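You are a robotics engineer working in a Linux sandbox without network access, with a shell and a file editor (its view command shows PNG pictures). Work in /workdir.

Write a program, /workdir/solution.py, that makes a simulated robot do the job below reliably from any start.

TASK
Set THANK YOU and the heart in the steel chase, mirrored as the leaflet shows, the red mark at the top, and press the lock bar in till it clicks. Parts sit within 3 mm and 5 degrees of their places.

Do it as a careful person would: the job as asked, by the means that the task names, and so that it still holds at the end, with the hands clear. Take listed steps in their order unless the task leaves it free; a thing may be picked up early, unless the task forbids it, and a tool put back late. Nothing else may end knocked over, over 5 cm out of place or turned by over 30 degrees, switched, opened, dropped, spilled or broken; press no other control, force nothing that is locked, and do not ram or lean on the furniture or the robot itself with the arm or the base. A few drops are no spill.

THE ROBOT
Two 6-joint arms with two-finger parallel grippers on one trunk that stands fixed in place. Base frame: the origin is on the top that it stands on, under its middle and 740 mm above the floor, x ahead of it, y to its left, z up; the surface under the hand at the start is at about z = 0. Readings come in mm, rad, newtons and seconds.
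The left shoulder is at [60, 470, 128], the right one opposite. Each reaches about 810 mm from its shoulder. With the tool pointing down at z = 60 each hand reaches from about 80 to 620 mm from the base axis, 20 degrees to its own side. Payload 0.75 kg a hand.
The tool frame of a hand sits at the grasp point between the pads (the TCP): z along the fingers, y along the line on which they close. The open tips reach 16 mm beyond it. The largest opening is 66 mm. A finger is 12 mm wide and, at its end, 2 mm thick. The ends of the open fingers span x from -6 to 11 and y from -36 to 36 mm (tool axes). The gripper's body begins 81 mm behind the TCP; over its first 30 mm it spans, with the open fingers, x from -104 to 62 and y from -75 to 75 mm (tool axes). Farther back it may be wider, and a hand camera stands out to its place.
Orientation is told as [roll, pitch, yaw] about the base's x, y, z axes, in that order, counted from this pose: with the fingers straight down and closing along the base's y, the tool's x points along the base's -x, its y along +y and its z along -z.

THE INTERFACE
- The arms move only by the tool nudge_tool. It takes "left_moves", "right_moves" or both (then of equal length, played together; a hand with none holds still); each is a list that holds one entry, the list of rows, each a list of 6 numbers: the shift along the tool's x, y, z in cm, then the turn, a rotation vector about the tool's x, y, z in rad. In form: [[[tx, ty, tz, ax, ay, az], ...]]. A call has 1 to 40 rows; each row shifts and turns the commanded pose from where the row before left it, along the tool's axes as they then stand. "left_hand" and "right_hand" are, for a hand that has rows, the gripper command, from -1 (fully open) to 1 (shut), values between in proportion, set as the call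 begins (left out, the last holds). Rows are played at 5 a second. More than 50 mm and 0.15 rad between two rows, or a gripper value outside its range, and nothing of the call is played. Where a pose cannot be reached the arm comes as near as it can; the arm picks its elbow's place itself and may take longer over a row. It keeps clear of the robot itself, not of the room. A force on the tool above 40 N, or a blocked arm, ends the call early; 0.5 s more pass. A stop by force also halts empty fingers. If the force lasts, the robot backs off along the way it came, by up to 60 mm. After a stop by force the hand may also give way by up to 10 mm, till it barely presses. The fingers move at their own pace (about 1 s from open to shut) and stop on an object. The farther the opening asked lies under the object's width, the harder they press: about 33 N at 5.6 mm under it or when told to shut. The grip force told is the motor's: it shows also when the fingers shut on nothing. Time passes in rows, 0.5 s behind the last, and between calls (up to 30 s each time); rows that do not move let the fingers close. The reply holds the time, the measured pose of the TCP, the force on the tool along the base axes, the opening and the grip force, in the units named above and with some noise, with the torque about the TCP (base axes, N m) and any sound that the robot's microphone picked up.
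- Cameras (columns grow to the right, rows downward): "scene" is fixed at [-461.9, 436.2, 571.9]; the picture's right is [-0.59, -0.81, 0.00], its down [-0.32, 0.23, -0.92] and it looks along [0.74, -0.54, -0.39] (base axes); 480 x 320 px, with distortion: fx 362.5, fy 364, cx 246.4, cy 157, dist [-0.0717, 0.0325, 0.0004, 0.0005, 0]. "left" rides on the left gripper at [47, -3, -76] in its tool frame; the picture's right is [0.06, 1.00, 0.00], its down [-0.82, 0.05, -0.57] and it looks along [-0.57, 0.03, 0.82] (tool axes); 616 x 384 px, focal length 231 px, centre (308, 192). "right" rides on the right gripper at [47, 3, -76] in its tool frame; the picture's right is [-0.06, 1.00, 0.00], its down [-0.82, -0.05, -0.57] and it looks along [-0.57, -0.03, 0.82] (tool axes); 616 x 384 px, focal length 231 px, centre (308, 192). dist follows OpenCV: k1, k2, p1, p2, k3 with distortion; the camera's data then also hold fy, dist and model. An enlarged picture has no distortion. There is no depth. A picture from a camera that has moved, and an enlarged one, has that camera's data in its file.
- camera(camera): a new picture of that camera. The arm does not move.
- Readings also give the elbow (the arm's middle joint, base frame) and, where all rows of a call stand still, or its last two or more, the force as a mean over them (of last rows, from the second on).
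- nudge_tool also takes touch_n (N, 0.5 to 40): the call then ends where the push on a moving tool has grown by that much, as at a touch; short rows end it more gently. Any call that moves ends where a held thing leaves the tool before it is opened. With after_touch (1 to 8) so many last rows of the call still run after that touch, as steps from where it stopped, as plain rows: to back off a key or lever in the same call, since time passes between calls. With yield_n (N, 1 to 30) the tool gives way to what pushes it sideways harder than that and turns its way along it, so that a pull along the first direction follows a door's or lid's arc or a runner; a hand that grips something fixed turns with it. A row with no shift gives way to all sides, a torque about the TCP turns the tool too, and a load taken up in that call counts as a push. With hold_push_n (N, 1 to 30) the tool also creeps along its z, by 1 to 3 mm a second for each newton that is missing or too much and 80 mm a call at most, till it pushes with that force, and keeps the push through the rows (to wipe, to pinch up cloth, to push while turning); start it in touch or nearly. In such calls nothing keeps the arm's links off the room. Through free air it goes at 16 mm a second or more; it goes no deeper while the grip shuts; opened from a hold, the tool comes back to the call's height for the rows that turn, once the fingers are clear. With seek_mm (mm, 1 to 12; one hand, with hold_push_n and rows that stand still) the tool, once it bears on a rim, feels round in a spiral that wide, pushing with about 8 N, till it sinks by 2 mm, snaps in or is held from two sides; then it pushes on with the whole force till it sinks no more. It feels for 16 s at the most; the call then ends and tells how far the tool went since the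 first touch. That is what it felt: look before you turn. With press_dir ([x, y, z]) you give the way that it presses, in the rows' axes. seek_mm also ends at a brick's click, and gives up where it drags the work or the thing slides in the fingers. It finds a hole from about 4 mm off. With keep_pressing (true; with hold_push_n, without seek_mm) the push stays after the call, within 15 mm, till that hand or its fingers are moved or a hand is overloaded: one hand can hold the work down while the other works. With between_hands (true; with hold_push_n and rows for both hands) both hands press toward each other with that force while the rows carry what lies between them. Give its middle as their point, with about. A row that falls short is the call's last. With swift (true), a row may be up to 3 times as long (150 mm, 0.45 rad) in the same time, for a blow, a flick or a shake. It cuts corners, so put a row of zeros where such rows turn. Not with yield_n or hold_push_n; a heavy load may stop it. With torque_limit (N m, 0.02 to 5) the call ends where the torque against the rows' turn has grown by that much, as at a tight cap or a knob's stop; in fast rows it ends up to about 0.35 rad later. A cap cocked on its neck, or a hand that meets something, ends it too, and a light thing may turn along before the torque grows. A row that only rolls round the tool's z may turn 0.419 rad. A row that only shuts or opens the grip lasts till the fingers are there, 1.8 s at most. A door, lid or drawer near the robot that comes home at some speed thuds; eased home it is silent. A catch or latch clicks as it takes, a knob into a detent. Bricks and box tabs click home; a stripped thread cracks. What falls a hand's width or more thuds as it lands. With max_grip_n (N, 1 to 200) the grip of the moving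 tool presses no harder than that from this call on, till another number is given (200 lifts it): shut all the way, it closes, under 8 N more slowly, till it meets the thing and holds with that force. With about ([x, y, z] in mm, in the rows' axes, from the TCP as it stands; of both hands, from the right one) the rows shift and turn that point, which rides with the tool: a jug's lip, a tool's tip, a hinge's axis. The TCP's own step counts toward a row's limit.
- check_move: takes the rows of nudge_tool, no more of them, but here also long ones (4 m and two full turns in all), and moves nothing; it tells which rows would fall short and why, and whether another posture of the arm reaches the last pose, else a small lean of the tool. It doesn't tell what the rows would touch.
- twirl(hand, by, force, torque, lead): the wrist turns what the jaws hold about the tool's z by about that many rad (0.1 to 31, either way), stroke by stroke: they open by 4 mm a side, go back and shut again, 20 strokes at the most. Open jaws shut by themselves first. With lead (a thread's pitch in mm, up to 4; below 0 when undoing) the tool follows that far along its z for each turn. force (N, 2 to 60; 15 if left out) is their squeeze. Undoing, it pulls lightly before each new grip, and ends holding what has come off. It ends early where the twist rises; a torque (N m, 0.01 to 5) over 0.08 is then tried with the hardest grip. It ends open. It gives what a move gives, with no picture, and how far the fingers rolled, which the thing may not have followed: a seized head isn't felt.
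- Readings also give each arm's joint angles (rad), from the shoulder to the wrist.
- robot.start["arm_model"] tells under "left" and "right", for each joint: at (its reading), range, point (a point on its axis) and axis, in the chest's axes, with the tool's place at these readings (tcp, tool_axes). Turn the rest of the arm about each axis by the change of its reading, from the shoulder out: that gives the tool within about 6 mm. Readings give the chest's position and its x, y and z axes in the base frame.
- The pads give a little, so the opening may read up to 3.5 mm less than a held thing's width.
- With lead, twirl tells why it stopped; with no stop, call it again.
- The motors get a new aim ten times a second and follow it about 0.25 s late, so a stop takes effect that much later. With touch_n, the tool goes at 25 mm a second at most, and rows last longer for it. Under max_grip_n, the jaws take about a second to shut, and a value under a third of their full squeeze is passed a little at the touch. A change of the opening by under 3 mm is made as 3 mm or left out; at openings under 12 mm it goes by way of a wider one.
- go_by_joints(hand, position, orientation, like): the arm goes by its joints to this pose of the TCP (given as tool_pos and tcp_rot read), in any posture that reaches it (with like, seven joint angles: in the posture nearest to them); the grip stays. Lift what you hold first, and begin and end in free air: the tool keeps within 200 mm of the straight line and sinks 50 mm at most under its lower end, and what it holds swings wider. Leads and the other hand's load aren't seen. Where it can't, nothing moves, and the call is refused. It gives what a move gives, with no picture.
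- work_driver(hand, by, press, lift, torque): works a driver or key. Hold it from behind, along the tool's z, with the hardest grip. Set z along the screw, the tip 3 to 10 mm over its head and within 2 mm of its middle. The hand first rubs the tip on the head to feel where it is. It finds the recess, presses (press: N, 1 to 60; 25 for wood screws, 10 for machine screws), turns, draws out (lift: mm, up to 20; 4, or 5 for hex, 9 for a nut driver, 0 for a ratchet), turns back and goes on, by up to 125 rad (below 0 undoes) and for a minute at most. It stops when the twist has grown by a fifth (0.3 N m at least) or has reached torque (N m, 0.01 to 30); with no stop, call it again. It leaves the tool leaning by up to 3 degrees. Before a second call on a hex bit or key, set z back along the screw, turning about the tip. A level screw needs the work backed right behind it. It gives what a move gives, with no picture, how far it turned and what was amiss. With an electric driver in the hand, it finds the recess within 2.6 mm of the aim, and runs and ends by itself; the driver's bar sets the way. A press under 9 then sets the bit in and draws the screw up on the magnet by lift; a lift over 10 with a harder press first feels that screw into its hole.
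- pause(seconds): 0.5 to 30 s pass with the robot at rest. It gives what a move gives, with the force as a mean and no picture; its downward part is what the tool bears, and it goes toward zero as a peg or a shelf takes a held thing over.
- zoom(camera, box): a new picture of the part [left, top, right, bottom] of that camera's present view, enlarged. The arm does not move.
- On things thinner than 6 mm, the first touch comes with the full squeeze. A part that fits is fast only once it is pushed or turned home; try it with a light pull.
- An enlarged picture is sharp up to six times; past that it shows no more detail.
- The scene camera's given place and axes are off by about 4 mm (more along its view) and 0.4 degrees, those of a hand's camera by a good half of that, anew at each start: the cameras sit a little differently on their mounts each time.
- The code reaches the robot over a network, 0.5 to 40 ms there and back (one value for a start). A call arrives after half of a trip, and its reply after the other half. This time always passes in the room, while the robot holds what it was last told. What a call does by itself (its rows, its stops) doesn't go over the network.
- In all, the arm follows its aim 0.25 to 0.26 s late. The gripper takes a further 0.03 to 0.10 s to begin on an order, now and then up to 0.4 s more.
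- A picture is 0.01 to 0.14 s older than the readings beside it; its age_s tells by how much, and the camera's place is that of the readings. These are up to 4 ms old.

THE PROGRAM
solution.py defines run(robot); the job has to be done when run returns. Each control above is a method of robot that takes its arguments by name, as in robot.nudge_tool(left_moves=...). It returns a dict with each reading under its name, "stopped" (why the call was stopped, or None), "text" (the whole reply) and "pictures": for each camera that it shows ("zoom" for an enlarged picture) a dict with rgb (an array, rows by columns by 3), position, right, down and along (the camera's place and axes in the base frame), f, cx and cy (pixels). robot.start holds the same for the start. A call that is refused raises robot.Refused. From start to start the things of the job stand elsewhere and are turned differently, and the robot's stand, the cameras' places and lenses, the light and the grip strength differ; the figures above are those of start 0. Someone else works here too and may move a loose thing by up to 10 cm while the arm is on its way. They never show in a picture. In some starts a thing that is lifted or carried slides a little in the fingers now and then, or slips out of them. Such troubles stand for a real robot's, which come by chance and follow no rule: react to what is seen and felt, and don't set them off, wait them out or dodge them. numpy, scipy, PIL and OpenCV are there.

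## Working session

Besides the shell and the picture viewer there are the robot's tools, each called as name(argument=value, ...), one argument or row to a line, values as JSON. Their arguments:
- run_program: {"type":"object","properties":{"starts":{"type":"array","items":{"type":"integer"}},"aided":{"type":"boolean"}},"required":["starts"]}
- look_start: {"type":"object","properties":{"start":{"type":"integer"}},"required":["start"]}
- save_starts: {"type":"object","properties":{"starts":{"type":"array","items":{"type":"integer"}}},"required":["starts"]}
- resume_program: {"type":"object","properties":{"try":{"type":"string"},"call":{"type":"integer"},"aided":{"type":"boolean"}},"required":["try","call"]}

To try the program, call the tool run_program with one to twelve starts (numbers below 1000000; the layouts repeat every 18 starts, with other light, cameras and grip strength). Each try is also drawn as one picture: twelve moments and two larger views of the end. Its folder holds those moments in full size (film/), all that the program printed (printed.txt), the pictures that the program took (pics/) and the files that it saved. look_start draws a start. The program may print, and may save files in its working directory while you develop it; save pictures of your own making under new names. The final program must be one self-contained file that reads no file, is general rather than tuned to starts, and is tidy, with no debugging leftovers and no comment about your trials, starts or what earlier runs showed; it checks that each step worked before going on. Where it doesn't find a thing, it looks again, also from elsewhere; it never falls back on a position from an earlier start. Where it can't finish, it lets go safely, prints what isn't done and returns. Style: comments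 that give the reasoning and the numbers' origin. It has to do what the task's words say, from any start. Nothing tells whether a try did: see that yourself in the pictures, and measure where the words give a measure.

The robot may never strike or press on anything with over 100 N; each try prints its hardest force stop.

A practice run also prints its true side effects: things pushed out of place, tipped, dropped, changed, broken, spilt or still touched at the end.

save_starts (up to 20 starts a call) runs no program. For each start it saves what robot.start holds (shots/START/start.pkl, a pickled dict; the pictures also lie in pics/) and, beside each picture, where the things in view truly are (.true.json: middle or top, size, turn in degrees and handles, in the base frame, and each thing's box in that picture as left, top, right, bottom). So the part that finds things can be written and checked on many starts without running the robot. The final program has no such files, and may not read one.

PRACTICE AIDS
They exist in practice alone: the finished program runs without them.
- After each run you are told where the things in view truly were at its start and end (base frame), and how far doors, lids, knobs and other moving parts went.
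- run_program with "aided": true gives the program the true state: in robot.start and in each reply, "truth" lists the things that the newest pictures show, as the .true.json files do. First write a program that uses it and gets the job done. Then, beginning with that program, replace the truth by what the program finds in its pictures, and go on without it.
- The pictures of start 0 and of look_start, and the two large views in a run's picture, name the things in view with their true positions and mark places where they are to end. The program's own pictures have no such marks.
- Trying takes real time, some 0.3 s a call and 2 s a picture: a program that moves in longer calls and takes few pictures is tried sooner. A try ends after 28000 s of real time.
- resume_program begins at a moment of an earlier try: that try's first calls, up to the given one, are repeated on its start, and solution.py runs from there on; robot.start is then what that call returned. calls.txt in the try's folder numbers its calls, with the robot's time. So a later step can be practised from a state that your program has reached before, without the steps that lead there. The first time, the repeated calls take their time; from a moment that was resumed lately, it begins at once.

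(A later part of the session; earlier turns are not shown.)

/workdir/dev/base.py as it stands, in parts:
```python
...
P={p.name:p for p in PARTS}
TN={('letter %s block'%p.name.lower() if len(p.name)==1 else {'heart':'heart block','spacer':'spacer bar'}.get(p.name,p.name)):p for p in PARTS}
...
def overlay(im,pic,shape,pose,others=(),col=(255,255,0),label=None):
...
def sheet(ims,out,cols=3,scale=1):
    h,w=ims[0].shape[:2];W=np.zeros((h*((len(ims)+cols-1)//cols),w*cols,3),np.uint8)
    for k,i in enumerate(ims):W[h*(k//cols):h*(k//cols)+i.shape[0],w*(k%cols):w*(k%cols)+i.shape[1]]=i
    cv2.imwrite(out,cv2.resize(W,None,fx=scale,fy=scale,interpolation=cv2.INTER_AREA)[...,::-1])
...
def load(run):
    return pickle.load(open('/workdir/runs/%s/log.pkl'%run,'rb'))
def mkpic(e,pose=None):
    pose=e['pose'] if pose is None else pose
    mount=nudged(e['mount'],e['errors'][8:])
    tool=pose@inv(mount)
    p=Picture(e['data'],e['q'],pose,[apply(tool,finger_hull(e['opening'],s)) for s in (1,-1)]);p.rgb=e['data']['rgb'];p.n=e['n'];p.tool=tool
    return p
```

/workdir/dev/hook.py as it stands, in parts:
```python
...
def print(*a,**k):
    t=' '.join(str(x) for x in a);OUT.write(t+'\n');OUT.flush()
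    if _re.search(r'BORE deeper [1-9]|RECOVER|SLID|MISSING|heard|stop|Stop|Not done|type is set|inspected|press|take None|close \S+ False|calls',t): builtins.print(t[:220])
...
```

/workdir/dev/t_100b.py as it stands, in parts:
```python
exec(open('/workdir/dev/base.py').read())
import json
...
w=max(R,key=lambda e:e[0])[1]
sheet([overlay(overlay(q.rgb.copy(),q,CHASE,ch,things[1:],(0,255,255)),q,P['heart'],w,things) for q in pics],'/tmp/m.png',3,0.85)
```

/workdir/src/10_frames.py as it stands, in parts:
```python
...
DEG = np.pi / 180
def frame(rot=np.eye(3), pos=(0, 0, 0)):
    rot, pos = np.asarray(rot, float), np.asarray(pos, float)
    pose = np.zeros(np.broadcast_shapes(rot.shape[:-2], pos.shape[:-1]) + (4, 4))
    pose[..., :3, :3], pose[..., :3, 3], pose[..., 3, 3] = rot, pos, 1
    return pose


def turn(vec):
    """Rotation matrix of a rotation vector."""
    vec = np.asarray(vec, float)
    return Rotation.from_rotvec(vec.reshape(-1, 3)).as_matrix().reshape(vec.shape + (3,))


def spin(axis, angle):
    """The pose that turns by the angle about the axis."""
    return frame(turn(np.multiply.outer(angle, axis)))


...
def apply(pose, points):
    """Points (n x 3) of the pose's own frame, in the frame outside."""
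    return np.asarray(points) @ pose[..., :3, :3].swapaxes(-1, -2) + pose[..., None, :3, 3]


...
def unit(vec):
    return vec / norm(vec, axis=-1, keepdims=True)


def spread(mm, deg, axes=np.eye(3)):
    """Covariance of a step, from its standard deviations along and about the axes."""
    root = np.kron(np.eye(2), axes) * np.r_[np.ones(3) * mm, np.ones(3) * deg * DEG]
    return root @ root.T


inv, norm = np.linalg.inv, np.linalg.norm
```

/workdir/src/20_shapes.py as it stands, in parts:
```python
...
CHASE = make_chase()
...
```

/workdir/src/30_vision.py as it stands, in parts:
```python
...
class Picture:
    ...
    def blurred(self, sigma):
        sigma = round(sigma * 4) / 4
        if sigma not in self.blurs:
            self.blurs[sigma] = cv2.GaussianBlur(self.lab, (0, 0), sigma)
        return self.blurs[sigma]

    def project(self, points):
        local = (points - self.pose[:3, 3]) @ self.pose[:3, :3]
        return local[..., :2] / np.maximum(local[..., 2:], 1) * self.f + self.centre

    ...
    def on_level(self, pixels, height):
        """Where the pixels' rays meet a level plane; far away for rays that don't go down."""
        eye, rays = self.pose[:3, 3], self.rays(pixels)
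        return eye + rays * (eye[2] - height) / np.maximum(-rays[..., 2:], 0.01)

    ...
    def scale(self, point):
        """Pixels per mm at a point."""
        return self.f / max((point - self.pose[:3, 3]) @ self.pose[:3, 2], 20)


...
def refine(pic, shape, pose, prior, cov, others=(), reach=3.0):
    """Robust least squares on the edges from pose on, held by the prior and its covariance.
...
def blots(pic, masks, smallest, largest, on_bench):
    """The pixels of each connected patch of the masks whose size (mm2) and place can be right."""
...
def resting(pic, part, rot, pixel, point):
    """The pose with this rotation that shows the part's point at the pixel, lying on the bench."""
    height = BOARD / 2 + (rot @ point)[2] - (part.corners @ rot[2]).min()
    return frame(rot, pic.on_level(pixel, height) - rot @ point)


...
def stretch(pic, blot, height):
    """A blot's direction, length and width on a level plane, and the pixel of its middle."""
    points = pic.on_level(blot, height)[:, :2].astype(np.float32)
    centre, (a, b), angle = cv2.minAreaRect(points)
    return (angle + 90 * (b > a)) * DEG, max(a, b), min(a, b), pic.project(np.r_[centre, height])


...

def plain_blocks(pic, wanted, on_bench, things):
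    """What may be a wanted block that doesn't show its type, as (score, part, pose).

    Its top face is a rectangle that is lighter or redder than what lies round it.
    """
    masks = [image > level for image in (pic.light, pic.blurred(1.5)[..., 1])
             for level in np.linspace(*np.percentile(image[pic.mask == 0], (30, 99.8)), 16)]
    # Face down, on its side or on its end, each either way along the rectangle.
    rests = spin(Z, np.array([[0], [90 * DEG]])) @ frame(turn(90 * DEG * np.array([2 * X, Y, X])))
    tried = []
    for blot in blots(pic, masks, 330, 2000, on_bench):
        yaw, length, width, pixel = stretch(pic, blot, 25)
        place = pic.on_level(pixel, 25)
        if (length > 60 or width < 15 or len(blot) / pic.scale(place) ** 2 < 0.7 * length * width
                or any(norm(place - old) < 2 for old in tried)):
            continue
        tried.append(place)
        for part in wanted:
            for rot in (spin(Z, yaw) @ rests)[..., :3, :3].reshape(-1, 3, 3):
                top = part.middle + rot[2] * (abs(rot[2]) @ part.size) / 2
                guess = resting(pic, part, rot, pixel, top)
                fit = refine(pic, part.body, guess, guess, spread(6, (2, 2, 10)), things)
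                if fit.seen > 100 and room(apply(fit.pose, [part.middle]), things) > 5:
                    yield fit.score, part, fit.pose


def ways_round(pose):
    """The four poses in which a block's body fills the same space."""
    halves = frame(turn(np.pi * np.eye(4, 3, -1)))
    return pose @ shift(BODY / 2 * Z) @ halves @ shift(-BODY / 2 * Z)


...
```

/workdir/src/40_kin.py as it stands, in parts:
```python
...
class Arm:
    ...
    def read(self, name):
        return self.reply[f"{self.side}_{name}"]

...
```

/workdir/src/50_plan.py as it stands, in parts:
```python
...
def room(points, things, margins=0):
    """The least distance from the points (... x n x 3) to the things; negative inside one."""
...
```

run_program(
  starts=[60,61,62,63,64,65,66,67],
  aided=true,
)

```text
start 60: the program ran to its end; ended at 1262 s after 497 calls; force stops 0; side effects: none; picture: runs/033_start60/film.png
truly, at the start (base frame, mm): letter t block middle [215.0, 241.0, 21.0], turned -70.0 degrees; letter h block middle [482.0, -155.0, 21.0], turned -151.0 degrees; letter a block middle [192.0, -156.0, 21.0], turned 19.0 degrees; letter n block middle [450.0, 49.0, 21.0], turned -151.0 degrees; letter k block middle [218.0, 180.0, 21.0], turned 113.0 degrees; letter y block middle [237.0, 350.0, 21.0], turned -46.0 degrees; letter o block middle [110.0, -7.0, 12.0], turned -172.0 degrees; letter u block middle [282.0, -84.0, 21.0], turned -6.0 degrees; heart block middle [221.0, -257.0, 21.0], turned 9.0 degrees; spacer bar middle [447.0, 198.0, 16.0], turned 51.0 degrees; lock bar middle [427.0, -60.0, 16.0], turned -163.0 degrees; steel chase middle [285.0, 50.0, 18.0], turned -90.0 degrees; wood type board middle [360.0, 50.0, 5.0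], turned -90.0 degrees; wood type leaflet middle [637.0, 50.0, 133.0], turned -90.0 degrees
truly, at the end (base frame, mm): letter t block middle [319.0, 3.0, 27.0], turned -90.0 degrees; letter h block middle [319.0, 23.0, 27.0], turned -90.0 degrees; letter a block middle [319.0, 47.0, 27.0], turned -90.0 degrees; letter n block middle [319.0, 71.0, 27.0], turned 90.0 degrees; letter k block middle [319.0, 93.0, 27.0], turned -90.0 degrees; letter y block middle [269.0, 5.0, 27.0], turned -90.0 degrees; letter o block middle [269.0, 29.0, 27.0], turned -90.0 degrees; letter u block middle [269.0, 51.0, 27.0], turned -90.0 degrees; heart block middle [269.0, 84.0, 27.0], turned -90.0 degrees; spacer bar middle [294.0, 49.0, 22.0], turned -90.0 degrees; lock bar middle [244.0, 49.0, 34.0], turned -90.0 degrees; squishy toy middle [300.0, -691.0, 186.0]; coin dish middle [450.0, -710.0, 167.0], turned 0.0 degrees; steel chase middle [286.0, 49.0, 18.0], turned -90.0 degrees; wood type board middle [360.0, 50.0, 5.0], turned -90.0 degrees
#161 FAULT stop drop K [307.3 105.5  52.3] y-89.4 t0.3
#164 RECOVER None
#166 check 4 N 0.89 [0.7 0.9 0.1] MISSING ['K']
#230 FAULT stop drop Y [255.3  32.4  57.6] y-89.2 t0.3
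#233 RECOVER None
#235 check 6 spacer 0.83 [ 0.4  1.  -0.1  0.   0.  -0. ] MISSING ['Y']
#267 FAULT stop drop O [275.3  20.2  52. ] y-89.6 t0.1
#270 RECOVER None
#272 check 7 Y 1.14 [ 1.1  0.3 -0. ] MISSING ['O']
#339 inspected [262.1  79.6  24. ] []
#339 inspected [ 564.4 -170.1   17.7] []
#339 inspected [ 560.3 -132.5   15.8] []
#339 inspected [ 457.9 -342.2   17.8] []
#339 inspected [ 432.2 -342.6   15.8] []
#339 inspected [563.6 191.8  17.6] []
#372 held 0.80/160 tip [-0.   0.  12.3] lean 58.7 cl [1.0, -0.01, -0.0] moved [ 0.1 -1.2 -0.6 -5.4  3.4  0.5] SLID
#437 BORE deeper 5.1 left 0.0 [0.8, 4.3, 3.5]
#440 BORE deeper 4.3 left 1.3 [-1.3, -0.9, 13.1]
#459 held 0.81/378 tip [ 0.4  5.6 33.3] lean 55.0 cl [-1.0, -0.0, -0.01] moved [-0.1 -0.9 -8.7  2.   1.7 -0. ] SLID
#491 press {'hold_push_n': 12} [249.4  51.5  71. ] [-0.4, 0.9, 19.0] None False
#492 press {'hold_push_n': 20} [249.5  51.1  71. ] [-1.1, 3.5, 20.7] None False
   [493 nudge_tool] ['heard: snap']
#493 press {'hold_push_n': 30} [249.3  50.9  70. ] [-3.8, 8.3, 32.4] None True
The type is set and the lock bar has clicked.
{'calls': 497, 'pics': 126}

start 61: the program ran to its end; ended at 1568 s after 516 calls; force stops 0; side effects: none; picture: runs/033_start61/film.png
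truly, at the start (base frame, mm): letter t block middle [314.0, 322.0, 21.0], turned 123.0 degrees; letter h block middle [467.0, -72.0, 21.0], turned -128.0 degrees; letter a block middle [291.0, -247.0, 21.0], turned -14.0 degrees; letter n block middle [349.0, 116.0, 21.0], turned 146.0 degrees; letter k block middle [128.0, -111.0, 12.0], turned 154.0 degrees; letter y block middle [195.0, 0.0, 21.0], turned 0.0 degrees; letter o block middle [266.0, 141.0, 21.0], turned -84.0 degrees; letter u block middle [203.0, -294.0, 21.0], turned 143.0 degrees; heart block middle [249.0, -378.0, 21.0], turned -98.0 degrees; spacer bar middle [458.0, 43.0, 16.0], turned -4.0 degrees; lock bar middle [407.0, -134.0, 16.0], turned -17.0 degrees; steel chase middle [285.0, 0.0, 18.0], turned -90.0 degrees; wood type board middle [360.0, 0.0, 5.0], turned -90.0 degrees; wood type leaflet middle [637.0, 0.0, 133.0], turned -90.0 degrees
truly, at the end (base frame, mm): letter h block middle [319.0, -27.0, 27.0], turned -90.0 degrees; letter a block middle [319.0, -3.0, 27.0], turned -90.0 degrees; letter n block middle [319.0, 21.0, 27.0], turned 90.0 degrees; letter k block middle [319.0, 43.0, 27.0], turned -90.0 degrees; letter y block middle [269.0, -45.0, 27.0], turned -90.0 degrees; letter o block middle [269.0, -21.0, 27.0], turned -90.0 degrees; letter u block middle [273.0, 17.0, 33.0], turned -178.0 degrees; heart block middle [249.0, -378.0, 21.0], turned -98.0 degrees; spacer bar middle [294.0, -1.0, 22.0], turned -90.0 degrees; lock bar middle [407.0, -134.0, 16.0], turned -17.0 degrees; squishy toy middle [300.0, -741.0, 186.0]; coin dish middle [450.0, -760.0, 167.0], turned 0.0 degrees; steel chase middle [285.0, -1.0, 18.0], turned -90.0 degrees
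#123 FAULT stop drop A [300.4   7.9  50.3] y-89.6 t0.2
#126 RECOVER None
#128 check 2 H 1.04 [ 0.8 -0.6  0.6] MISSING ['A']
#209 FAULT stop drop spacer [266.6 -14.3  51.9] y90.1 t5.2
#212 RECOVER None
#214 check 5 K 0.94 [ 0.7 -1.6  0.1] MISSING ['spacer']
#264 FAULT stop drop Y [287.5 -48.8  50. ] y-89.9 t0.2
#267 RECOVER None
#269 check 6 spacer 0.80 [ 0.6  0.8  0.   0.1  0.  -0.1] MISSING ['Y']
#322 FAULT stop drop U [278.1  -7.6  50. ] y-89.9 t0.1
#325 RECOVER None
#327 check 8 O 0.98 [1.1 0.4 0.3] MISSING ['U']
#390 inspected [265.9  15.6  20.8] ['U']
Stopped (Unfinished): not found: U
Not done: the U isn't seen at its place; the heart isn't seen at its place; the lock bar isn't seen at its place; the lock bar hasn't clicked.
{'calls': 515, 'pics': 153}

start 62: the program ran to its end; ended at 1212 s after 298 calls; force stops 0; side effects: none; picture: runs/033_start62/film.png
truly, at the start (base frame, mm): letter t block middle [246.0, 266.0, 21.0], turned 63.0 degrees; letter h block middle [330.0, -211.0, 21.0], turned -143.0 degrees; letter a block middle [263.0, -205.0, 21.0], turned 112.0 degrees; letter n block middle [448.0, -192.0, 21.0], turned -24.0 degrees; letter k block middle [110.0, -223.0, 12.0], turned -92.0 degrees; letter y block middle [198.0, 216.0, 21.0], turned -178.0 degrees; letter o block middle [109.0, -24.0, 12.0], turned 19.0 degrees; letter u block middle [229.0, -413.0, 21.0], turned -13.0 degrees; spacer bar middle [458.0, 53.0, 16.0], turned -159.0 degrees; lock bar middle [447.0, -98.0, 16.0], turned 111.0 degrees; steel chase middle [285.0, -50.0, 18.0], turned -90.0 degrees; wood type board middle [360.0, -50.0, 5.0], turned -90.0 degrees; wood type leaflet middle [637.0, -50.0, 133.0], turned -90.0 degrees
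truly, at the end (base frame, mm): letter t block middle [318.0, -96.0, 27.0], turned -90.0 degrees; letter h block middle [321.0, -57.0, 32.0], turned -180.0 degrees; letter a block middle [263.0, -205.0, 21.0], turned 112.0 degrees; letter n block middle [448.0, -192.0, 21.0], turned -24.0 degrees; letter k block middle [110.0, -223.0, 12.0], turned -92.0 degrees; letter y block middle [198.0, 216.0, 21.0], turned -178.0 degrees; letter o block middle [109.0, -24.0, 12.0], turned 19.0 degrees; letter u block middle [229.0, -413.0, 21.0], turned -13.0 degrees; heart block middle [118.0, -120.0, 12.0], turned -120.0 degrees; spacer bar middle [458.0, 53.0, 16.0], turned -159.0 degrees; lock bar middle [447.0, -98.0, 16.0], turned 111.0 degrees; squishy toy middle [300.0, -791.0, 186.0]; steel chase middle [285.0, -50.0, 18.0], turned -90.0 degrees; wood type board middle [360.0, -50.0, 5.0], turned -90.0 degrees; coin dish middle [450.0, -810.0, 167.0], turned 0.0 degrees
#66 close T False False TRUE [264.0, 215.0, 21.0] y56 t0
#99 FAULT stop drop H [328.3 -79.1  55.5] y-89.1 t0.3
#102 RECOVER None
#104 check 1 T 1.02 [ 0.5 -0.   0.1] MISSING ['H']
#167 inspected [493.1 344.4  20.3] ['H']
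#169 inspected [321.6 -58.3  22.2] ['H']
Stopped (Unfinished): not found: H
Not done: the H isn't seen at its place; the A isn't seen at its place; the N isn't seen at its place; the K isn't seen at its place; the spacer isn't seen at its place; the Y isn't seen at its place; the O isn't seen at
{'calls': 298, 'pics': 111}

start 63: the program ran to its end; ended at 1712 s after 483 calls; force stops 0; side effects: none; picture: runs/033_start63/film.png
truly, at the start (base frame, mm): letter t block middle [156.0, 215.0, 10.0], turned 149.0 degrees; letter h block middle [448.0, -23.0, 21.0], turned 29.0 degrees; letter a block middle [219.0, -261.0, 21.0], turned -49.0 degrees; letter n block middle [491.0, -148.0, 21.0], turned -123.0 degrees; letter k block middle [203.0, -378.0, 21.0], turned 107.0 degrees; letter y block middle [284.0, 273.0, 21.0], turned -33.0 degrees; letter o block middle [190.0, 109.0, 21.0], turned 104.0 degrees; heart block middle [174.0, -147.0, 19.0], turned -36.0 degrees; spacer bar middle [393.0, 96.0, 16.0], turned -132.0 degrees; lock bar middle [432.0, -237.0, 16.0], turned 35.0 degrees; squishy toy middle [300.0, -791.0, 186.0]; steel chase middle [285.0, -50.0, 18.0], turned -90.0 degrees; wood type board middle [360.0, -50.0, 5.0], turned -90.0 degrees; coin dish middle [450.0, -810.0, 167.0], turned 0.0 degrees
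truly, at the end (base frame, mm): letter t block middle [319.0, -96.0, 27.0], turned -90.0 degrees; letter h block middle [319.0, -76.0, 27.0], turned -90.0 degrees; letter a block middle [319.0, -52.0, 27.0], turned -90.0 degrees; letter n block middle [318.0, -28.0, 27.0], turned -90.0 degrees; letter k block middle [333.0, 6.0, 37.0], turned -177.0 degrees; letter y block middle [284.0, 273.0, 21.0], turned -33.0 degrees; letter o block middle [190.0, 109.0, 21.0], turned 104.0 degrees; letter u block middle [125.0, -292.0, 12.0], turned -119.0 degrees; heart block middle [174.0, -147.0, 19.0], turned -36.0 degrees; spacer bar middle [393.0, 96.0, 16.0], turned -131.0 degrees; lock bar middle [432.0, -237.0, 16.0], turned 35.0 degrees; squishy toy middle [300.0, -791.0, 186.0]; steel chase middle [285.0, -50.0, 18.0], turned -90.0 degrees; wood type board middle [360.0, -50.0, 5.0], turned -90.0 degrees; coin dish middle [450.0, -810.0, 167.0], turned 0.0 degrees
#95 inspected [159.6 209.4   7. ] []
#99 take None 46.1 last fit 0.26 [ 1.4  0.   0.3 -0.2 -0.2  0.4]
#101 close T False False TRUE [134.0, 147.0, 10.0] y142 t90
#159 inspected [135.3 143.5   5.4] []
#159 inspected [192.7 274.   10.3] []
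#159 inspected [191.5 219.3  10.5] []
#159 inspected [499.8 342.1  15.4] []
#159 inspected [566.  173.6  15.8] []
#289 FAULT stop drop K [338.7 -18.2  55.1] y-90.9 t0.3
#292 RECOVER None
#294 check 4 N 0.94 [0.9 0.4 0. ] MISSING ['K']
#357 inspected [564.5 173.3  16.4] ['K']
#360 inspected [ 555.3 -106.5   15.2] ['K']
Stopped (Unfinished): not found: K
Not done: the K isn't seen at its place; the spacer isn't seen at its place; the Y isn't seen at its place; the O isn't seen at its place; the U isn't seen at its place; the heart isn't seen at its place; the lock bar is
{'calls': 483, 'pics': 170}

start 64: the program ran to its end; ended at 1031 s after 413 calls; force stops 0; side effects: none; picture: runs/033_start64/film.png
truly, at the start (base frame, mm): letter t block middle [294.0, 238.0, 21.0], turned -119.0 degrees; letter h block middle [462.0, 14.0, 21.0], turned -31.0 degrees; letter a block middle [259.0, -215.0, 21.0], turned 37.0 degrees; letter n block middle [426.0, 111.0, 21.0], turned 67.0 degrees; letter k block middle [164.0, -45.0, 16.0], turned 119.0 degrees; letter y block middle [319.0, 297.0, 21.0], turned -144.0 degrees; letter o block middle [270.0, 176.0, 21.0], turned 10.0 degrees; letter u block middle [322.0, -285.0, 21.0], turned -46.0 degrees; heart block middle [175.0, -153.0, 20.0], turned 157.0 degrees; spacer bar middle [436.0, 217.0, 16.0], turned 167.0 degrees; lock bar middle [445.0, -206.0, 16.0], turned -177.0 degrees; steel chase middle [285.0, 0.0, 18.0], turned -90.0 degrees; wood type board middle [360.0, 0.0, 5.0], turned -90.0 degrees; wood type leaflet middle [637.0, 0.0, 133.0], turned -90.0 degrees
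truly, at the end (base frame, mm): letter t block middle [319.0, -47.0, 27.0], turned -90.0 degrees; letter h block middle [319.0, -27.0, 27.0], turned -90.0 degrees; letter a block middle [319.0, -3.0, 27.0], turned -90.0 degrees; letter n block middle [319.0, 21.0, 27.0], turned -90.0 degrees; letter k block middle [319.0, 44.0, 27.0], turned -90.0 degrees; letter y block middle [269.0, -45.0, 27.0], turned -90.0 degrees; letter o block middle [269.0, -21.0, 27.0], turned 90.0 degrees; letter u block middle [269.0, 1.0, 27.0], turned -90.0 degrees; heart block middle [269.0, 32.0, 27.0], turned -90.0 degrees; spacer bar middle [294.0, -1.0, 22.0], turned 90.0 degrees; lock bar middle [244.0, -1.0, 34.0], turned 90.0 degrees; squishy toy middle [300.0, -741.0, 186.0]; coin dish middle [450.0, -760.0, 167.0], turned 0.0 degrees; steel chase middle [286.0, -1.0, 18.0], turned -90.0 degrees
#117 FAULT stop drop A [294.5  17.1  48.1] y-89.8 t0.1
#120 RECOVER None
#122 check 2 H 0.96 [ 1.1  1.1 -0. ] MISSING ['A']
#200 FAULT stop drop spacer [298.6  24.6  61.6] y90.4 t5.0
#203 RECOVER None
#205 check 5 K 0.92 [-0.2  0.5  0. ] MISSING ['spacer']
#247 FAULT stop drop Y [269.7 -20.6  55.1] y-89.6 t0.1
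#250 RECOVER None
#252 check 6 spacer 0.99 [ 0.4  0.7 -0.1 -0.   0.  -0. ] MISSING ['Y']
#319 close heart False False TRUE [122.0, -205.0, 12.0] y178 t0
#333 FAULT stop drop heart [259.9  58.2  64.4] y-89.6 t0.1
#336 RECOVER None
#338 check 9 U 0.93 [ 1.   0.7 -0.3] MISSING ['heart']
#400 BORE deeper 4.1 left 3.6 [-1.0, 1.3, 16.1]
#408 press {'hold_push_n': 12} [238.9  -0.4  70.8] [0.7, 1.1, 15.7] None False
   [409 nudge_tool] ['heard: snap']
#409 press {'hold_push_n': 20} [238.9  -0.6  69.8] [-0.9, 7.4, 22.0] None True
The type is set and the lock bar has clicked.
{'calls': 413, 'pics': 94}

start 65: the program ran to its end; ended at 1335 s after 355 calls; force stops 0; side effects: none; picture: runs/033_start65/film.png
truly, at the start (base frame, mm): letter h block middle [448.0, -32.0, 21.0], turned 160.0 degrees; letter a block middle [95.0, 27.0, 12.0], turned 90.0 degrees; letter n block middle [429.0, 137.0, 21.0], turned -96.0 degrees; letter k block middle [186.0, -43.0, 21.0], turned -14.0 degrees; letter y block middle [143.0, 180.0, 12.0], turned 129.0 degrees; letter o block middle [285.0, 168.0, 21.0], turned 94.0 degrees; letter u block middle [195.0, -309.0, 21.0], turned -151.0 degrees; heart block middle [260.0, -235.0, 21.0], turned 157.0 degrees; spacer bar middle [372.0, 210.0, 16.0], turned 149.0 degrees; lock bar middle [478.0, -134.0, 16.0], turned -105.0 degrees; steel chase middle [285.0, 50.0, 18.0], turned -90.0 degrees; wood type board middle [360.0, 50.0, 5.0], turned -90.0 degrees; wood type leaflet middle [637.0, 50.0, 133.0], turned -90.0 degrees
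truly, at the end (base frame, mm): letter t block middle [319.0, 4.0, 27.0], turned -90.0 degrees; letter h block middle [319.0, 24.0, 27.0], turned -90.0 degrees; letter a block middle [254.0, 46.0, 30.0], turned -62.0 degrees; letter n block middle [429.0, 137.0, 21.0], turned -96.0 degrees; letter k block middle [186.0, -43.0, 21.0], turned -14.0 degrees; letter y block middle [143.0, 180.0, 12.0], turned 129.0 degrees; letter o block middle [285.0, 168.0, 21.0], turned 94.0 degrees; letter u block middle [195.0, -309.0, 21.0], turned -151.0 degrees; heart block middle [260.0, -235.0, 21.0], turned 157.0 degrees; spacer bar middle [372.0, 210.0, 16.0], turned 149.0 degrees; lock bar middle [478.0, -134.0, 16.0], turned -105.0 degrees; squishy toy middle [300.0, -691.0, 186.0]; coin dish middle [450.0, -710.0, 167.0], turned 0.0 degrees; steel chase middle [285.0, 50.0, 18.0], turned -90.0 degrees; wood type board middle [360.0, 50.0, 5.0], turned -90.0 degrees
#125 FAULT stop drop A [294.4  29.1  59.1] y-89.3 t0.0
#128 RECOVER None
#130 check 2 H 0.88 [1.  0.8 0. ] MISSING ['A']
#204 inspected [256.4  40.4  24.5] ['A']
#207 inspected [ 555.1 -170.    22.6] ['A']
#220 inspected [ 551.4 -136.9   22.4] ['A']
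#222 inspected [ 426.5 -343.3   19.9] ['A']
#224 inspected [322.8  87.9  20.4] ['A']
#226 inspected [ 453.1 -341.9   14.9] ['A']
#229 inspected [557.5 132.9  17.5] ['A']
#231 inspected [561.7 181.8  19.6] ['A']
Stopped (Unfinished): not found: A
Not done: the A isn't seen at its place; the N isn't seen at its place; the K isn't seen at its place; the spacer isn't seen at its place; the Y isn't seen at its place; the O isn't seen at its place; the U isn't seen at
{'calls': 355, 'pics': 128}

start 66: the program ran to its end; ended at 1333 s after 501 calls; force stops 0; side effects: none; picture: runs/033_start66/film.png
truly, at the start (base frame, mm): letter t block middle [269.0, 186.0, 21.0], turned 74.0 degrees; letter h block middle [425.0, 148.0, 21.0], turned 122.0 degrees; letter a block middle [159.0, 102.0, 15.0], turned 41.0 degrees; letter n block middle [411.0, -41.0, 21.0], turned 115.0 degrees; letter k block middle [200.0, -188.0, 21.0], turned 148.0 degrees; letter y block middle [135.0, 223.0, 12.0], turned 51.0 degrees; letter o block middle [171.0, 298.0, 18.0], turned -46.0 degrees; letter u block middle [316.0, -341.0, 21.0], turned -169.0 degrees; heart block middle [167.0, -20.0, 18.0], turned -126.0 degrees; spacer bar middle [476.0, 77.0, 16.0], turned 97.0 degrees; lock bar middle [429.0, -185.0, 16.0], turned -25.0 degrees; steel chase middle [285.0, 0.0, 18.0], turned -90.0 degrees; wood type board middle [360.0, 0.0, 5.0], turned -90.0 degrees; wood type leaflet middle [637.0, 0.0, 133.0], turned -90.0 degrees
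truly, at the end (base frame, mm): letter t block middle [319.0, -47.0, 27.0], turned -90.0 degrees; letter h block middle [319.0, -26.0, 27.0], turned -90.0 degrees; letter a block middle [319.0, -2.0, 27.0], turned -90.0 degrees; letter n block middle [319.0, 22.0, 27.0], turned 90.0 degrees; letter k block middle [319.0, 44.0, 27.0], turned -90.0 degrees; letter y block middle [269.0, -44.0, 27.0], turned -90.0 degrees; letter o block middle [269.0, -20.0, 27.0], turned 90.0 degrees; letter u block middle [269.0, 2.0, 27.0], turned -90.0 degrees; heart block middle [269.0, 33.0, 27.0], turned -90.0 degrees; spacer bar middle [294.0, 0.0, 22.0], turned 90.0 degrees; lock bar middle [244.0, 0.0, 34.0], turned 90.0 degrees; squishy toy middle [300.0, -741.0, 186.0]; coin dish middle [450.0, -760.0, 167.0], turned 0.0 degrees; steel chase middle [286.0, 0.0, 18.0], turned -90.0 degrees
#116 FAULT stop drop A [337.4 -12.7  50. ] y-89.3 t0.3
#119 RECOVER None
#121 check 2 H 0.96 [ 1.1  0.9 -0.3] MISSING ['A']
#189 inspected [316.6  32.8  24. ] []
#334 FAULT stop drop Y [265.1 -33.   54.7] y-89.7 t0.2
#337 RECOVER None
#339 check 6 spacer 0.95 [-0.5  0.9 -0.1  0.1  0.  -0. ] MISSING ['Y']
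#373 FAULT stop drop O [262.3 -12.5  63.2] y-89.8 t0.0
#376 RECOVER None
#378 check 7 Y 1.08 [ 0.8 -0.1 -0.1] MISSING ['O']
#495 press {'hold_push_n': 12} [251.3  -0.8  71.6] [-1.5, 0.1, 15.3] None False
#496 press {'hold_push_n': 20} [251.3  -0.5  71.7] [-0.9, -1.1, 22.2] None False
   [497 nudge_tool] ['heard: snap']
#497 press {'hold_push_n': 30} [251.   -0.5  70.7] [-3.8, -5.0, 33.5] None True
The type is set and the lock bar has clicked.
{'calls': 501, 'pics': 123}

start 67: the program ran to its end; ended at 1890 s after 655 calls; force stops 0; side effects: none; picture: runs/033_start67/film.png
truly, at the start (base frame, mm): letter t block middle [196.0, 168.0, 21.0], turned -77.0 degrees; letter h block middle [451.0, -182.0, 21.0], turned 162.0 degrees; letter a block middle [147.0, -64.0, 12.0], turned -151.0 degrees; letter n block middle [435.0, -42.0, 21.0], turned 164.0 degrees; letter k block middle [93.0, -124.0, 12.0], turned -135.0 degrees; letter y block middle [281.0, 168.0, 21.0], turned 101.0 degrees; letter o block middle [115.0, 65.0, 12.0], turned -174.0 degrees; letter u block middle [161.0, -201.0, 16.0], turned -113.0 degrees; heart block middle [229.0, -338.0, 21.0], turned 76.0 degrees; spacer bar middle [471.0, 26.0, 16.0], turned -17.0 degrees; lock bar middle [322.0, -124.0, 16.0], turned -14.0 degrees; steel chase middle [285.0, 0.0, 18.0], turned -90.0 degrees; wood type board middle [360.0, 0.0, 5.0], turned -90.0 degrees; wood type leaflet middle [637.0, 0.0, 133.0], turned -90.0 degrees; squishy toy middle [300.0, -741.0, 186.0]
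truly, at the end (base frame, mm): letter t block middle [319.0, -47.0, 27.0], turned -90.0 degrees; letter h block middle [319.0, -26.0, 27.0], turned -90.0 degrees; letter a block middle [319.0, -3.0, 27.0], turned -90.0 degrees; letter n block middle [319.0, 21.0, 27.0], turned -90.0 degrees; letter k block middle [319.0, 43.0, 27.0], turned -90.0 degrees; letter y block middle [269.0, -44.0, 27.0], turned -90.0 degrees; letter o block middle [269.0, -21.0, 27.0], turned 90.0 degrees; letter u block middle [269.0, 2.0, 27.0], turned -90.0 degrees; heart block middle [269.0, 34.0, 27.0], turned -90.0 degrees; spacer bar middle [294.0, -1.0, 22.0], turned -90.0 degrees; lock bar middle [244.0, 0.0, 34.0], turned 90.0 degrees; squishy toy middle [300.0, -741.0, 186.0]; coin dish middle [450.0, -760.0, 167.0], turned 0.0 degrees; steel chase middle [285.0, 0.0, 18.0], turned -90.0 degrees
#90 close H False False TRUE [394.0, -156.0, 21.0] y166 t0
#164 FAULT stop drop K [311.3  33.6  57. ] y-90.8 t0.4
#167 RECOVER None
#169 check 4 N 0.97 [ 1.  -0.3 -0.1] MISSING ['K']
#240 inspected [302.9 106.4  16.7] []
#290 FAULT stop drop spacer [277.1  14.6  51.8] y89.3 t5.1
#293 RECOVER None
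#295 check 5 K 1.00 [0.7 1.2 0.3] MISSING ['spacer']
#360 FAULT stop drop O [282.3  -9.6  53.1] y89.5 t0.1
#363 RECOVER None
#365 check 7 Y 1.09 [1.  0.7 0.1] MISSING ['O']
#427 inspected [263.1 -10.1  27.1] ['O']
#430 inspected [ 330.2 -136.3   28.2] ['O']
#568 FAULT stop drop heart [249.5  20.   59.7] y-90.4 t0.4
#571 RECOVER None
#573 check 9 U 0.93 [ 1.   0.8 -0.3] MISSING ['heart']
#649 press {'hold_push_n': 12} [240.5  -2.9  71.7] [-0.2, -2.2, 15.9] None False
   [650 nudge_tool] ['heard: snap']
#650 press {'hold_push_n': 20} [240.4  -3.   70.3] [-1.6, -5.2, 21.6] None True
The type is set and the lock bar has clicked.
{'calls': 654, 'pics': 181}
```

```bash
cd /workdir && cat > dev/t_miss.py <<'E'
exec(open('/workdir/dev/base.py').read())
ims=[]
for run,nm,ns in (('033_start61','U',(327,329,384,386,388,390)),('033_start62','H',(104,106,169)),('033_start63','K',(294,296)),('033_start65','A',(130,132,196,198,200,202,204))):
    L=load(run);pics=[e for e in L if e['kind']=='pic']
    t=[v for k,v in pics[-1]['truth'].items() if TN.get(k) is P[nm]][0];print(run,t)
    for e in pics:
        if e['n']>=ns[0] and (e['n'] in ns or (ns[-1]-12<e['n']<=ns[-1] and run[-1] in '15')):
            im=e['data']['rgb'].copy();cv2.putText(im,'%s %d'%(run[-2:],e['n']),(5,25),0,0.8,(255,255,0),2);ims.append(im)
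print(len(ims));sheet(ims,'/tmp/m.png',4,0.65)
E
python dev/t_miss.py
```

```text
033_start61 {'name': 'letter u block', 'centre': [273.0, 17.0, 33.0], 'size': [20.0, 32.0, 23.0], 'yaw': -178.0, 'tilt': 96, 'foot_top_z': [15.0, 51.0]}
033_start62 {'name': 'letter h block', 'centre': [321.0, -57.0, 32.0], 'size': [22.0, 32.0, 23.0], 'yaw': -180.0, 'tilt': 95, 'foot_top_z': [15.0, 49.0]}
033_start63 {'name': 'letter k block', 'centre': [333.0, 6.0, 37.0], 'size': [21.0, 32.0, 23.0], 'yaw': -177.0, 'tilt': 90, 'foot_top_z': [26.0, 47.0]}
033_start65 {'name': 'letter a block', 'centre': [254.0, 46.0, 30.0], 'size': [25.0, 32.0, 23.0], 'yaw': -62.0, 'tilt': 146, 'foot_top_z': [13.0, 47.0]}
19
```

View /tmp/m.png

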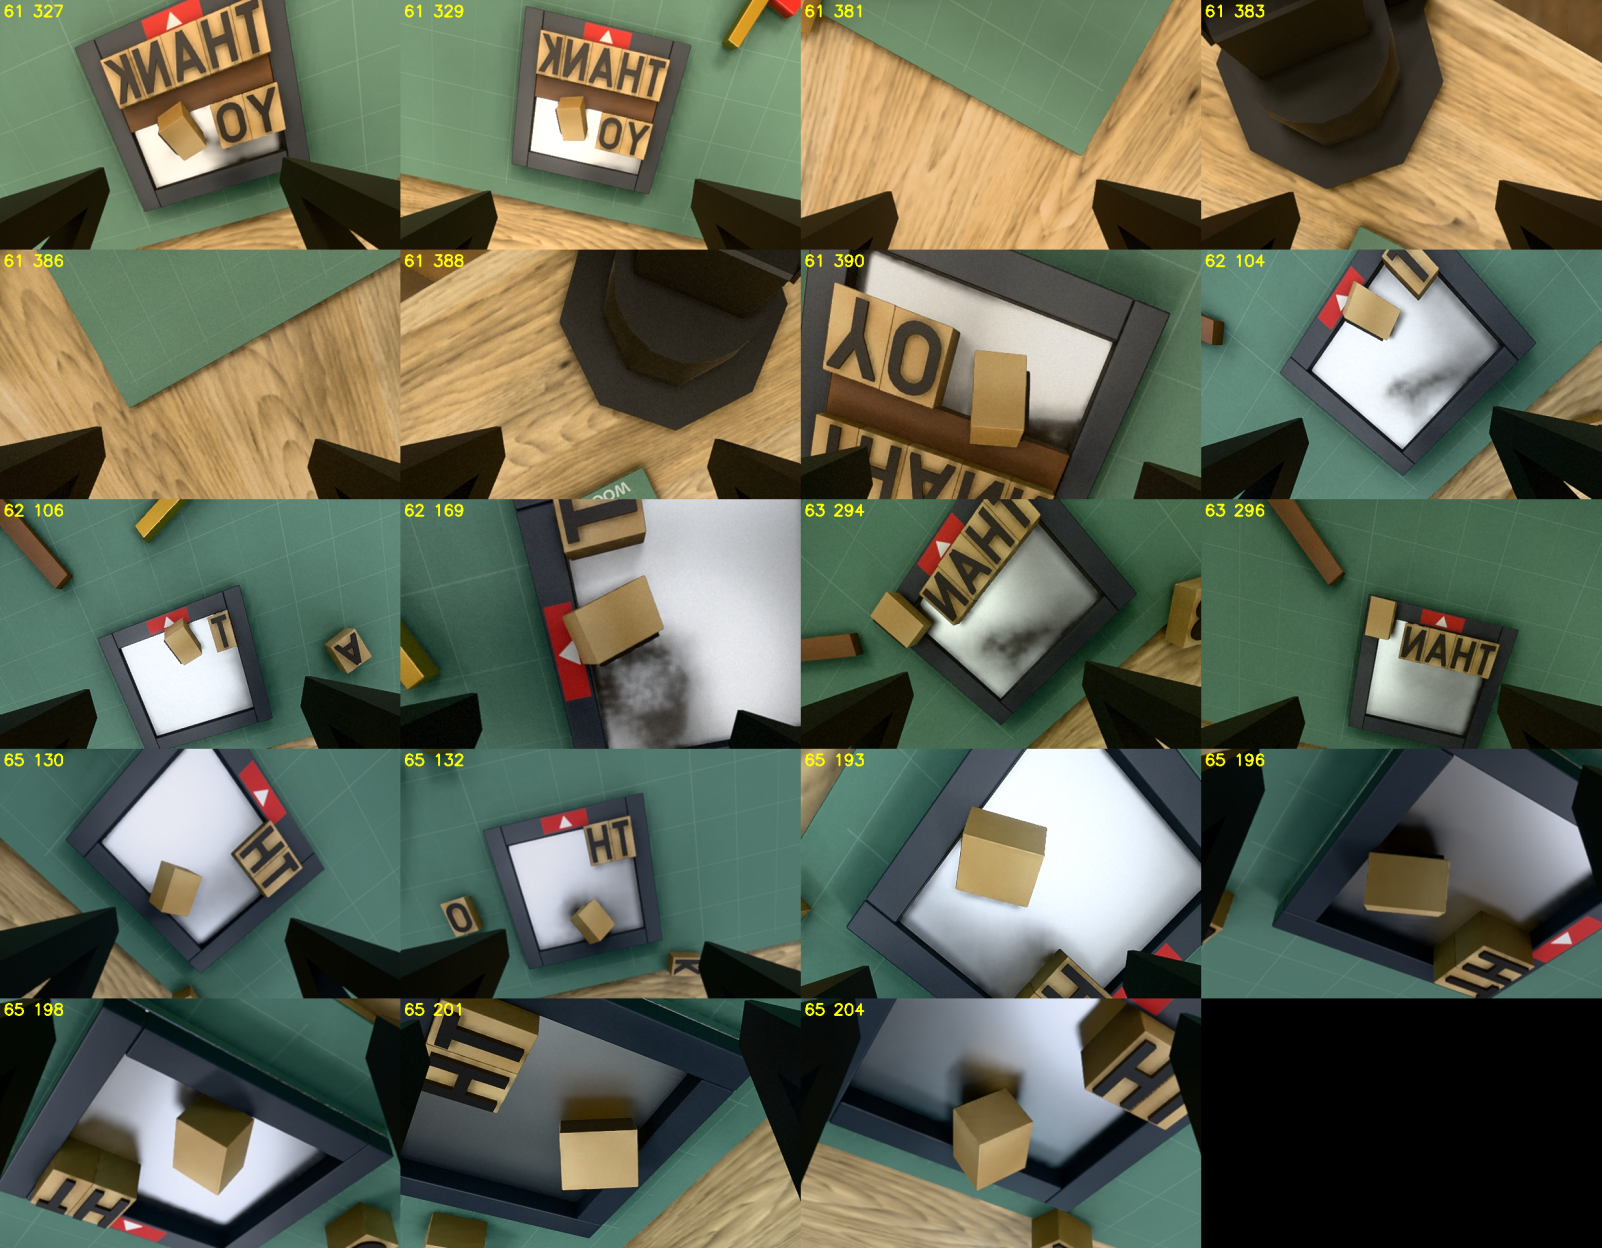

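```bash
cd /workdir && python - <<'E'
s=open('src/30_vision.py').read()
a=s.index('def plain_blocks(');b=s.index('def ways_round(')
new='''def lying(pic, part, blot):
    """Poses in which the block lies flat, with the blot for its top face."""
    yaw, length, width, pixel = stretch(pic, blot, 25)
    area = len(blot) / pic.scale(pic.on_level(pixel, 25)) ** 2
    if length < 60 and width > 15 and area > 0.7 * length * width:
        # Face down, on its side or on its end, each either way along the blot.
        rests = frame(turn(90 * DEG * np.array([2 * X, Y, X])))
        for pose in (spin(Z, yaw + np.array([[0], [90 * DEG]])) @ rests).reshape(-1, 4, 4):
            top = part.middle + pose[2, :3] * (abs(pose[2, :3]) @ part.size) / 2
            yield resting(pic, part, pose[:3, :3], pixel, top)


# A box looks the same four ways round, so this many rotations lie about 8 degrees apart.
SLANTS = Rotation.random(7000, random_state=0).as_matrix()


def propped(pic, part, blot):
    """Poses at any slant in which the block's outline is as wide as the blot in every direction."""
    ray, rays = pic.rays(blot.mean(0)), pic.rays(blot)
    directions = turn(np.outer(np.arange(12) * np.pi / 12, ray)) @ unit(np.cross(ray, X))
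    widths, seen = abs(directions @ SLANTS) @ part.size, np.ptp(rays @ directions.T, axis=0)
    distances = widths.mean(1, keepdims=True) / seen.mean()
    middles = pic.pose[:3, 3] + distances * ray
    # Its middle is 10 mm high on the bench and 55 mm on top of the type; the outline may be 1.5 mm out.
    errors = np.where(abs(middles[:, 2] - 30) < 35, (widths - distances * seen).std(1), np.inf)
    for i in np.argsort(errors)[:8]:
        if errors[i] < 1.5:
            yield frame(SLANTS[i], middles[i] - SLANTS[i] @ part.middle)


def plain_blocks(pic, wanted, on_bench, things):
    """What may be a wanted block that doesn't show its type, as (score, part, pose).

    Its top face or all of it is lighter, redder or yellower than what lies round it.
    """
    masks = [image > level for image in (pic.light, *np.moveaxis(pic.blurred(1.5), 2, 0)[1:])
             for level in np.linspace(*np.percentile(image[pic.mask == 0], (30, 99.8)), 16)]
    tried = []
    for blot in blots(pic, masks, 330, 2000, on_bench):
        place = pic.on_level(blot.mean(0), 25)
        hull = cv2.contourArea(cv2.convexHull(blot.astype(np.int32)))
        if len(blot) < 0.85 * hull or any(norm(place - old) < 1.5 for old in tried):
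            continue
        tried.append(place)
        for part in wanted:
            for guesses, tilt in ((lying, 2), (propped, 10)):
                for guess in guesses(pic, part, blot):
                    fit = refine(pic, part.body, guess, guess, spread(6, (tilt, tilt, 10)), things)
                    if fit.seen > 100 and room(apply(fit.pose, [part.middle]), things) > 5:
                        yield fit.score, part, fit.pose


'''
open('src/30_vision.py','w').write(s[:a]+new+s[b:])
E
cat > dev/t_miss2.py <<'E'
exec(open('/workdir/dev/base.py').read())
ims=[]
CASES=(('033_start61','U',327,390),('033_start62','H',104,169),('033_start63','K',294,360),('033_start65','A',130,231),('033_start60','O',272,339),('033_start66','A',121,189),('033_start67','K',169,240),('033_start67','O',365,430),('033_start63','T',101,159))
def case(c):
    run,nm,n0,n1=c
    L=load(run);pics=[e for e in L if e['kind']=='pic' and n0<=e['n']<=n1]
    t=[v for k,v in pics[-1]['truth'].items() if TN.get(k) is P[nm]][0]
    f=[e for e in L if e['kind']=='fit' and e['n']<=n0 and any(o[0]=='chase' for o in e['others'])][-1]
    things=[(CHASE if n=='chase' else P[n],m) for n,m in f['others'] if n!=nm]+([(P[f['name']],f['pose'])] if f['name']!=nm else [])
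    t0=time.time();R=[]
    for e in pics:
        best={}
        for sc,part,pose in plain_blocks(mkpic(e),[P[nm]],on_bench,things):
            c=apply(pose,[part.middle])[0];k=tuple(np.round(c[:2]/60))
            ok=norm((c-t['centre'])[:2])<15
            if ok:k='ok'
            if sc>best.get(k,(0,))[0]: best[k]=(round(float(sc),2),e['n'],c.round().tolist(),int(tilt(pose)),'OK' if ok else '',pose,e)
        R+=best.values()
    R.sort(key=lambda r:-r[0])
    out='%s %s true %s tilt %d  %.0fs\n'%(run,nm,t['centre'],t['tilt'],time.time()-t0)+'\n'.join('   '+str(r[:5]) for r in R[:10])
    ims=[]
    for r in [r for r in R if r[4]][:2]+[r for r in R if not r[4]][:1]:
        p=mkpic(r[6]);im=overlay(p.rgb.copy(),p,P[nm].body,r[5],things,(255,0,255),'%s %d %.2f'%(run[-2:],r[1],r[0]))
        c=np.clip(p.project(r[5][:3,3]).astype(int),(130,110),(616-130,384-110));ims.append(im[c[1]-110:c[1]+110,c[0]-130:c[0]+130])
    return out,ims
from multiprocessing import Pool
cv2.setNumThreads(0)
with Pool(4) as pool: res=pool.map(case,CASES,1)
for o,i in res: print(o);ims+=i
sheet(ims,'/tmp/m.png',6,1)
E
nproc; OMP_NUM_THREADS=1 timeout 570 python dev/t_miss2.py
```

```text
2
033_start61 U true [273.0, 17.0, 33.0] tilt 96  20s
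   (0.97, 390, [276.0, 17.0, 31.0], 83, 'OK')
   (0.96, 327, [276.0, 18.0, 30.0], 83, 'OK')
   (0.95, 329, [276.0, 19.0, 24.0], 83, 'OK')
   (0.94, 333, [275.0, 19.0, 28.0], 83, 'OK')
   (0.93, 331, [274.0, 23.0, 22.0], 83, 'OK')
   (0.84, 349, [402.0, -150.0, 63.0], 72, '')
   (0.79, 339, [409.0, -135.0, 69.0], 79, '')
   (0.71, 331, [401.0, -133.0, 56.0], 83, '')
   (0.7, 337, [279.0, 17.0, 21.0], 97, 'OK')
   (0.56, 344, [5.0, 64.0, 15.0], 90, '')
033_start62 H true [321.0, -57.0, 32.0] tilt 95  26s
   (0.95, 110, [263.0, -217.0, 1.0], 103, '')
   (0.91, 120, [253.0, -208.0, 62.0], 88, '')
   (0.82, 116, [264.0, -205.0, 40.0], 66, '')
   (0.82, 141, [192.0, 218.0, 40.0], 172, '')
   (0.79, 104, [319.0, -57.0, 25.0], 11, 'OK')
   (0.75, 112, [446.0, -92.0, 44.0], 99, '')
   (0.73, 112, [450.0, -93.0, 27.0], 79, '')
   (0.71, 147, [493.0, 350.0, 19.0], 84, '')
   (0.69, 106, [268.0, -194.0, 53.0], 15, '')
   (0.69, 108, [268.0, -194.0, 53.0], 16, '')
033_start63 K true [333.0, 6.0, 37.0] tilt 90  24s
   (1.0, 298, [337.0, 2.0, 37.0], 0, 'OK')
   (1.0, 300, [337.0, 2.0, 36.0], 3, 'OK')
   (0.81, 314, [438.0, -244.0, 60.0], 87, '')
   (0.74, 294, [333.0, -5.0, 64.0], 113, 'OK')
   (0.73, 296, [336.0, 3.0, 32.0], 61, 'OK')
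   (0.73, 329, [281.0, 265.0, 46.0], 22, '')
   (0.68, 317, [289.0, 268.0, 43.0], 113, '')
   (0.68, 327, [503.0, 342.0, 22.0], 81, '')
   (0.67, 338, [421.0, -264.0, 60.0], 77, '')
   (0.63, 300, [294.0, 259.0, 33.0], 169, '')
033_start65 A true [254.0, 46.0, 30.0] tilt 146  39s
   (0.98, 209, [460.0, -129.0, -3.0], 66, '')
   (0.97, 145, [472.0, -129.0, 3.0], 99, '')
   (0.96, 136, [253.0, 45.0, 31.0], 114, 'OK')
   (0.94, 132, [252.0, 44.0, 31.0], 146, 'OK')
   (0.94, 142, [429.0, 137.0, 1.0], 170, '')
   (0.9, 134, [251.0, 44.0, 28.0], 146, 'OK')
   (0.89, 193, [252.0, 44.0, 30.0], 32, 'OK')
   (0.8, 134, [420.0, 134.0, 39.0], 92, '')
   (0.8, 148, [286.0, 168.0, 39.0], 98, '')
   (0.79, 130, [253.0, 46.0, 40.0], 63, 'OK')
033_start60 O true [260.0, 76.0, 27.0] tilt 180  20s
   (1.0, 272, [262.0, 80.0, 25.0], 179, 'OK')
   (1.0, 329, [262.0, 79.0, 28.0], 179, 'OK')
   (0.98, 293, [427.0, -39.0, -1.0], 71, '')
   (0.94, 274, [262.0, 80.0, 24.0], 179, 'OK')
   (0.93, 276, [261.0, 79.0, 23.0], 178, 'OK')
   (0.9, 278, [263.0, 79.0, 24.0], 179, 'OK')
   (0.84, 282, [288.0, -86.0, -2.0], 164, '')
   (0.83, 280, [283.0, -85.0, 1.0], 141, '')
   (0.75, 274, [406.0, -39.0, 62.0], 69, '')
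   (0.72, 307, [434.0, -331.0, 58.0], 94, '')
033_start66 A true [304.0, 31.0, 27.0] tilt 180  23s
   (1.0, 131, [317.0, 33.0, 24.0], 178, 'OK')
   (1.0, 180, [316.0, 30.0, 27.0], 179, 'OK')
   (0.98, 121, [316.0, 30.0, 25.0], 178, 'OK')
   (0.98, 127, [317.0, 29.0, 22.0], 179, 'OK')
   (0.97, 123, [315.0, 32.0, 21.0], 8, 'OK')
   (0.97, 125, [429.0, -40.0, -1.0], 166, '')
   (0.97, 141, [211.0, -185.0, -3.0], 87, '')
   (0.96, 139, [432.0, -192.0, 2.0], 101, '')
   (0.86, 137, [423.0, -195.0, 55.0], 102, '')
   (0.85, 133, [316.0, 28.0, 23.0], 178, 'OK')
033_start67 K true [298.0, 109.0, 20.0] tilt 90  29s
   (1.0, 177, [303.0, 106.0, 17.0], 179, 'OK')
   (1.0, 188, [301.0, 104.0, 19.0], 179, 'OK')
   (1.0, 230, [301.0, 106.0, 20.0], 179, 'OK')
   (1.0, 232, [300.0, 106.0, 20.0], 179, 'OK')
   (1.0, 234, [298.0, 106.0, 17.0], 90, 'OK')
   (1.0, 238, [302.0, 105.0, 18.0], 89, 'OK')
   (0.97, 240, [301.0, 107.0, 19.0], 91, 'OK')
   (0.92, 175, [301.0, 107.0, 17.0], 91, 'OK')
   (0.9, 171, [305.0, 113.0, 7.0], 19, 'OK')
   (0.89, 234, [284.0, 98.0, 15.0], 90, '')
033_start67 O true [258.0, -6.0, 31.0] tilt 90  14s
   (0.97, 373, [263.0, -10.0, 27.0], 89, 'OK')
   (0.91, 371, [259.0, -11.0, 24.0], 89, 'OK')
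   (0.89, 369, [260.0, -9.0, 24.0], 90, 'OK')
   (0.84, 365, [260.0, -10.0, 28.0], 90, 'OK')
   (0.83, 367, [260.0, -10.0, 26.0], 89, 'OK')
   (0.75, 430, [322.0, -135.0, 41.0], 87, '')
   (0.72, 378, [332.0, -137.0, 48.0], 97, '')
   (0.71, 427, [261.0, -10.0, 27.0], 92, 'OK')
   (0.7, 388, [309.0, -145.0, 54.0], 72, '')
   (0.62, 410, [223.0, -346.0, 61.0], 125, '')
033_start63 T true [134.0, 147.0, 10.0] tilt 90  16s
   (1.0, 111, [139.0, 144.0, 2.0], 85, 'OK')
   (1.0, 148, [202.0, -380.0, 17.0], 179, '')
   (0.99, 103, [136.0, 143.0, 5.0], 90, 'OK')
   (0.99, 105, [135.0, 144.0, 6.0], 89, 'OK')
   (0.98, 146, [492.0, -154.0, 22.0], 88, '')
   (0.97, 157, [137.0, 143.0, 7.0], 93, 'OK')
   (0.95, 109, [138.0, 144.0, 7.0], 90, 'OK')
   (0.91, 137, [453.0, -26.0, 24.0], 30, '')
   (0.89, 129, [288.0, 272.0, 17.0], 92, '')
   (0.88, 119, [448.0, -25.0, 27.0], 89, '')
```

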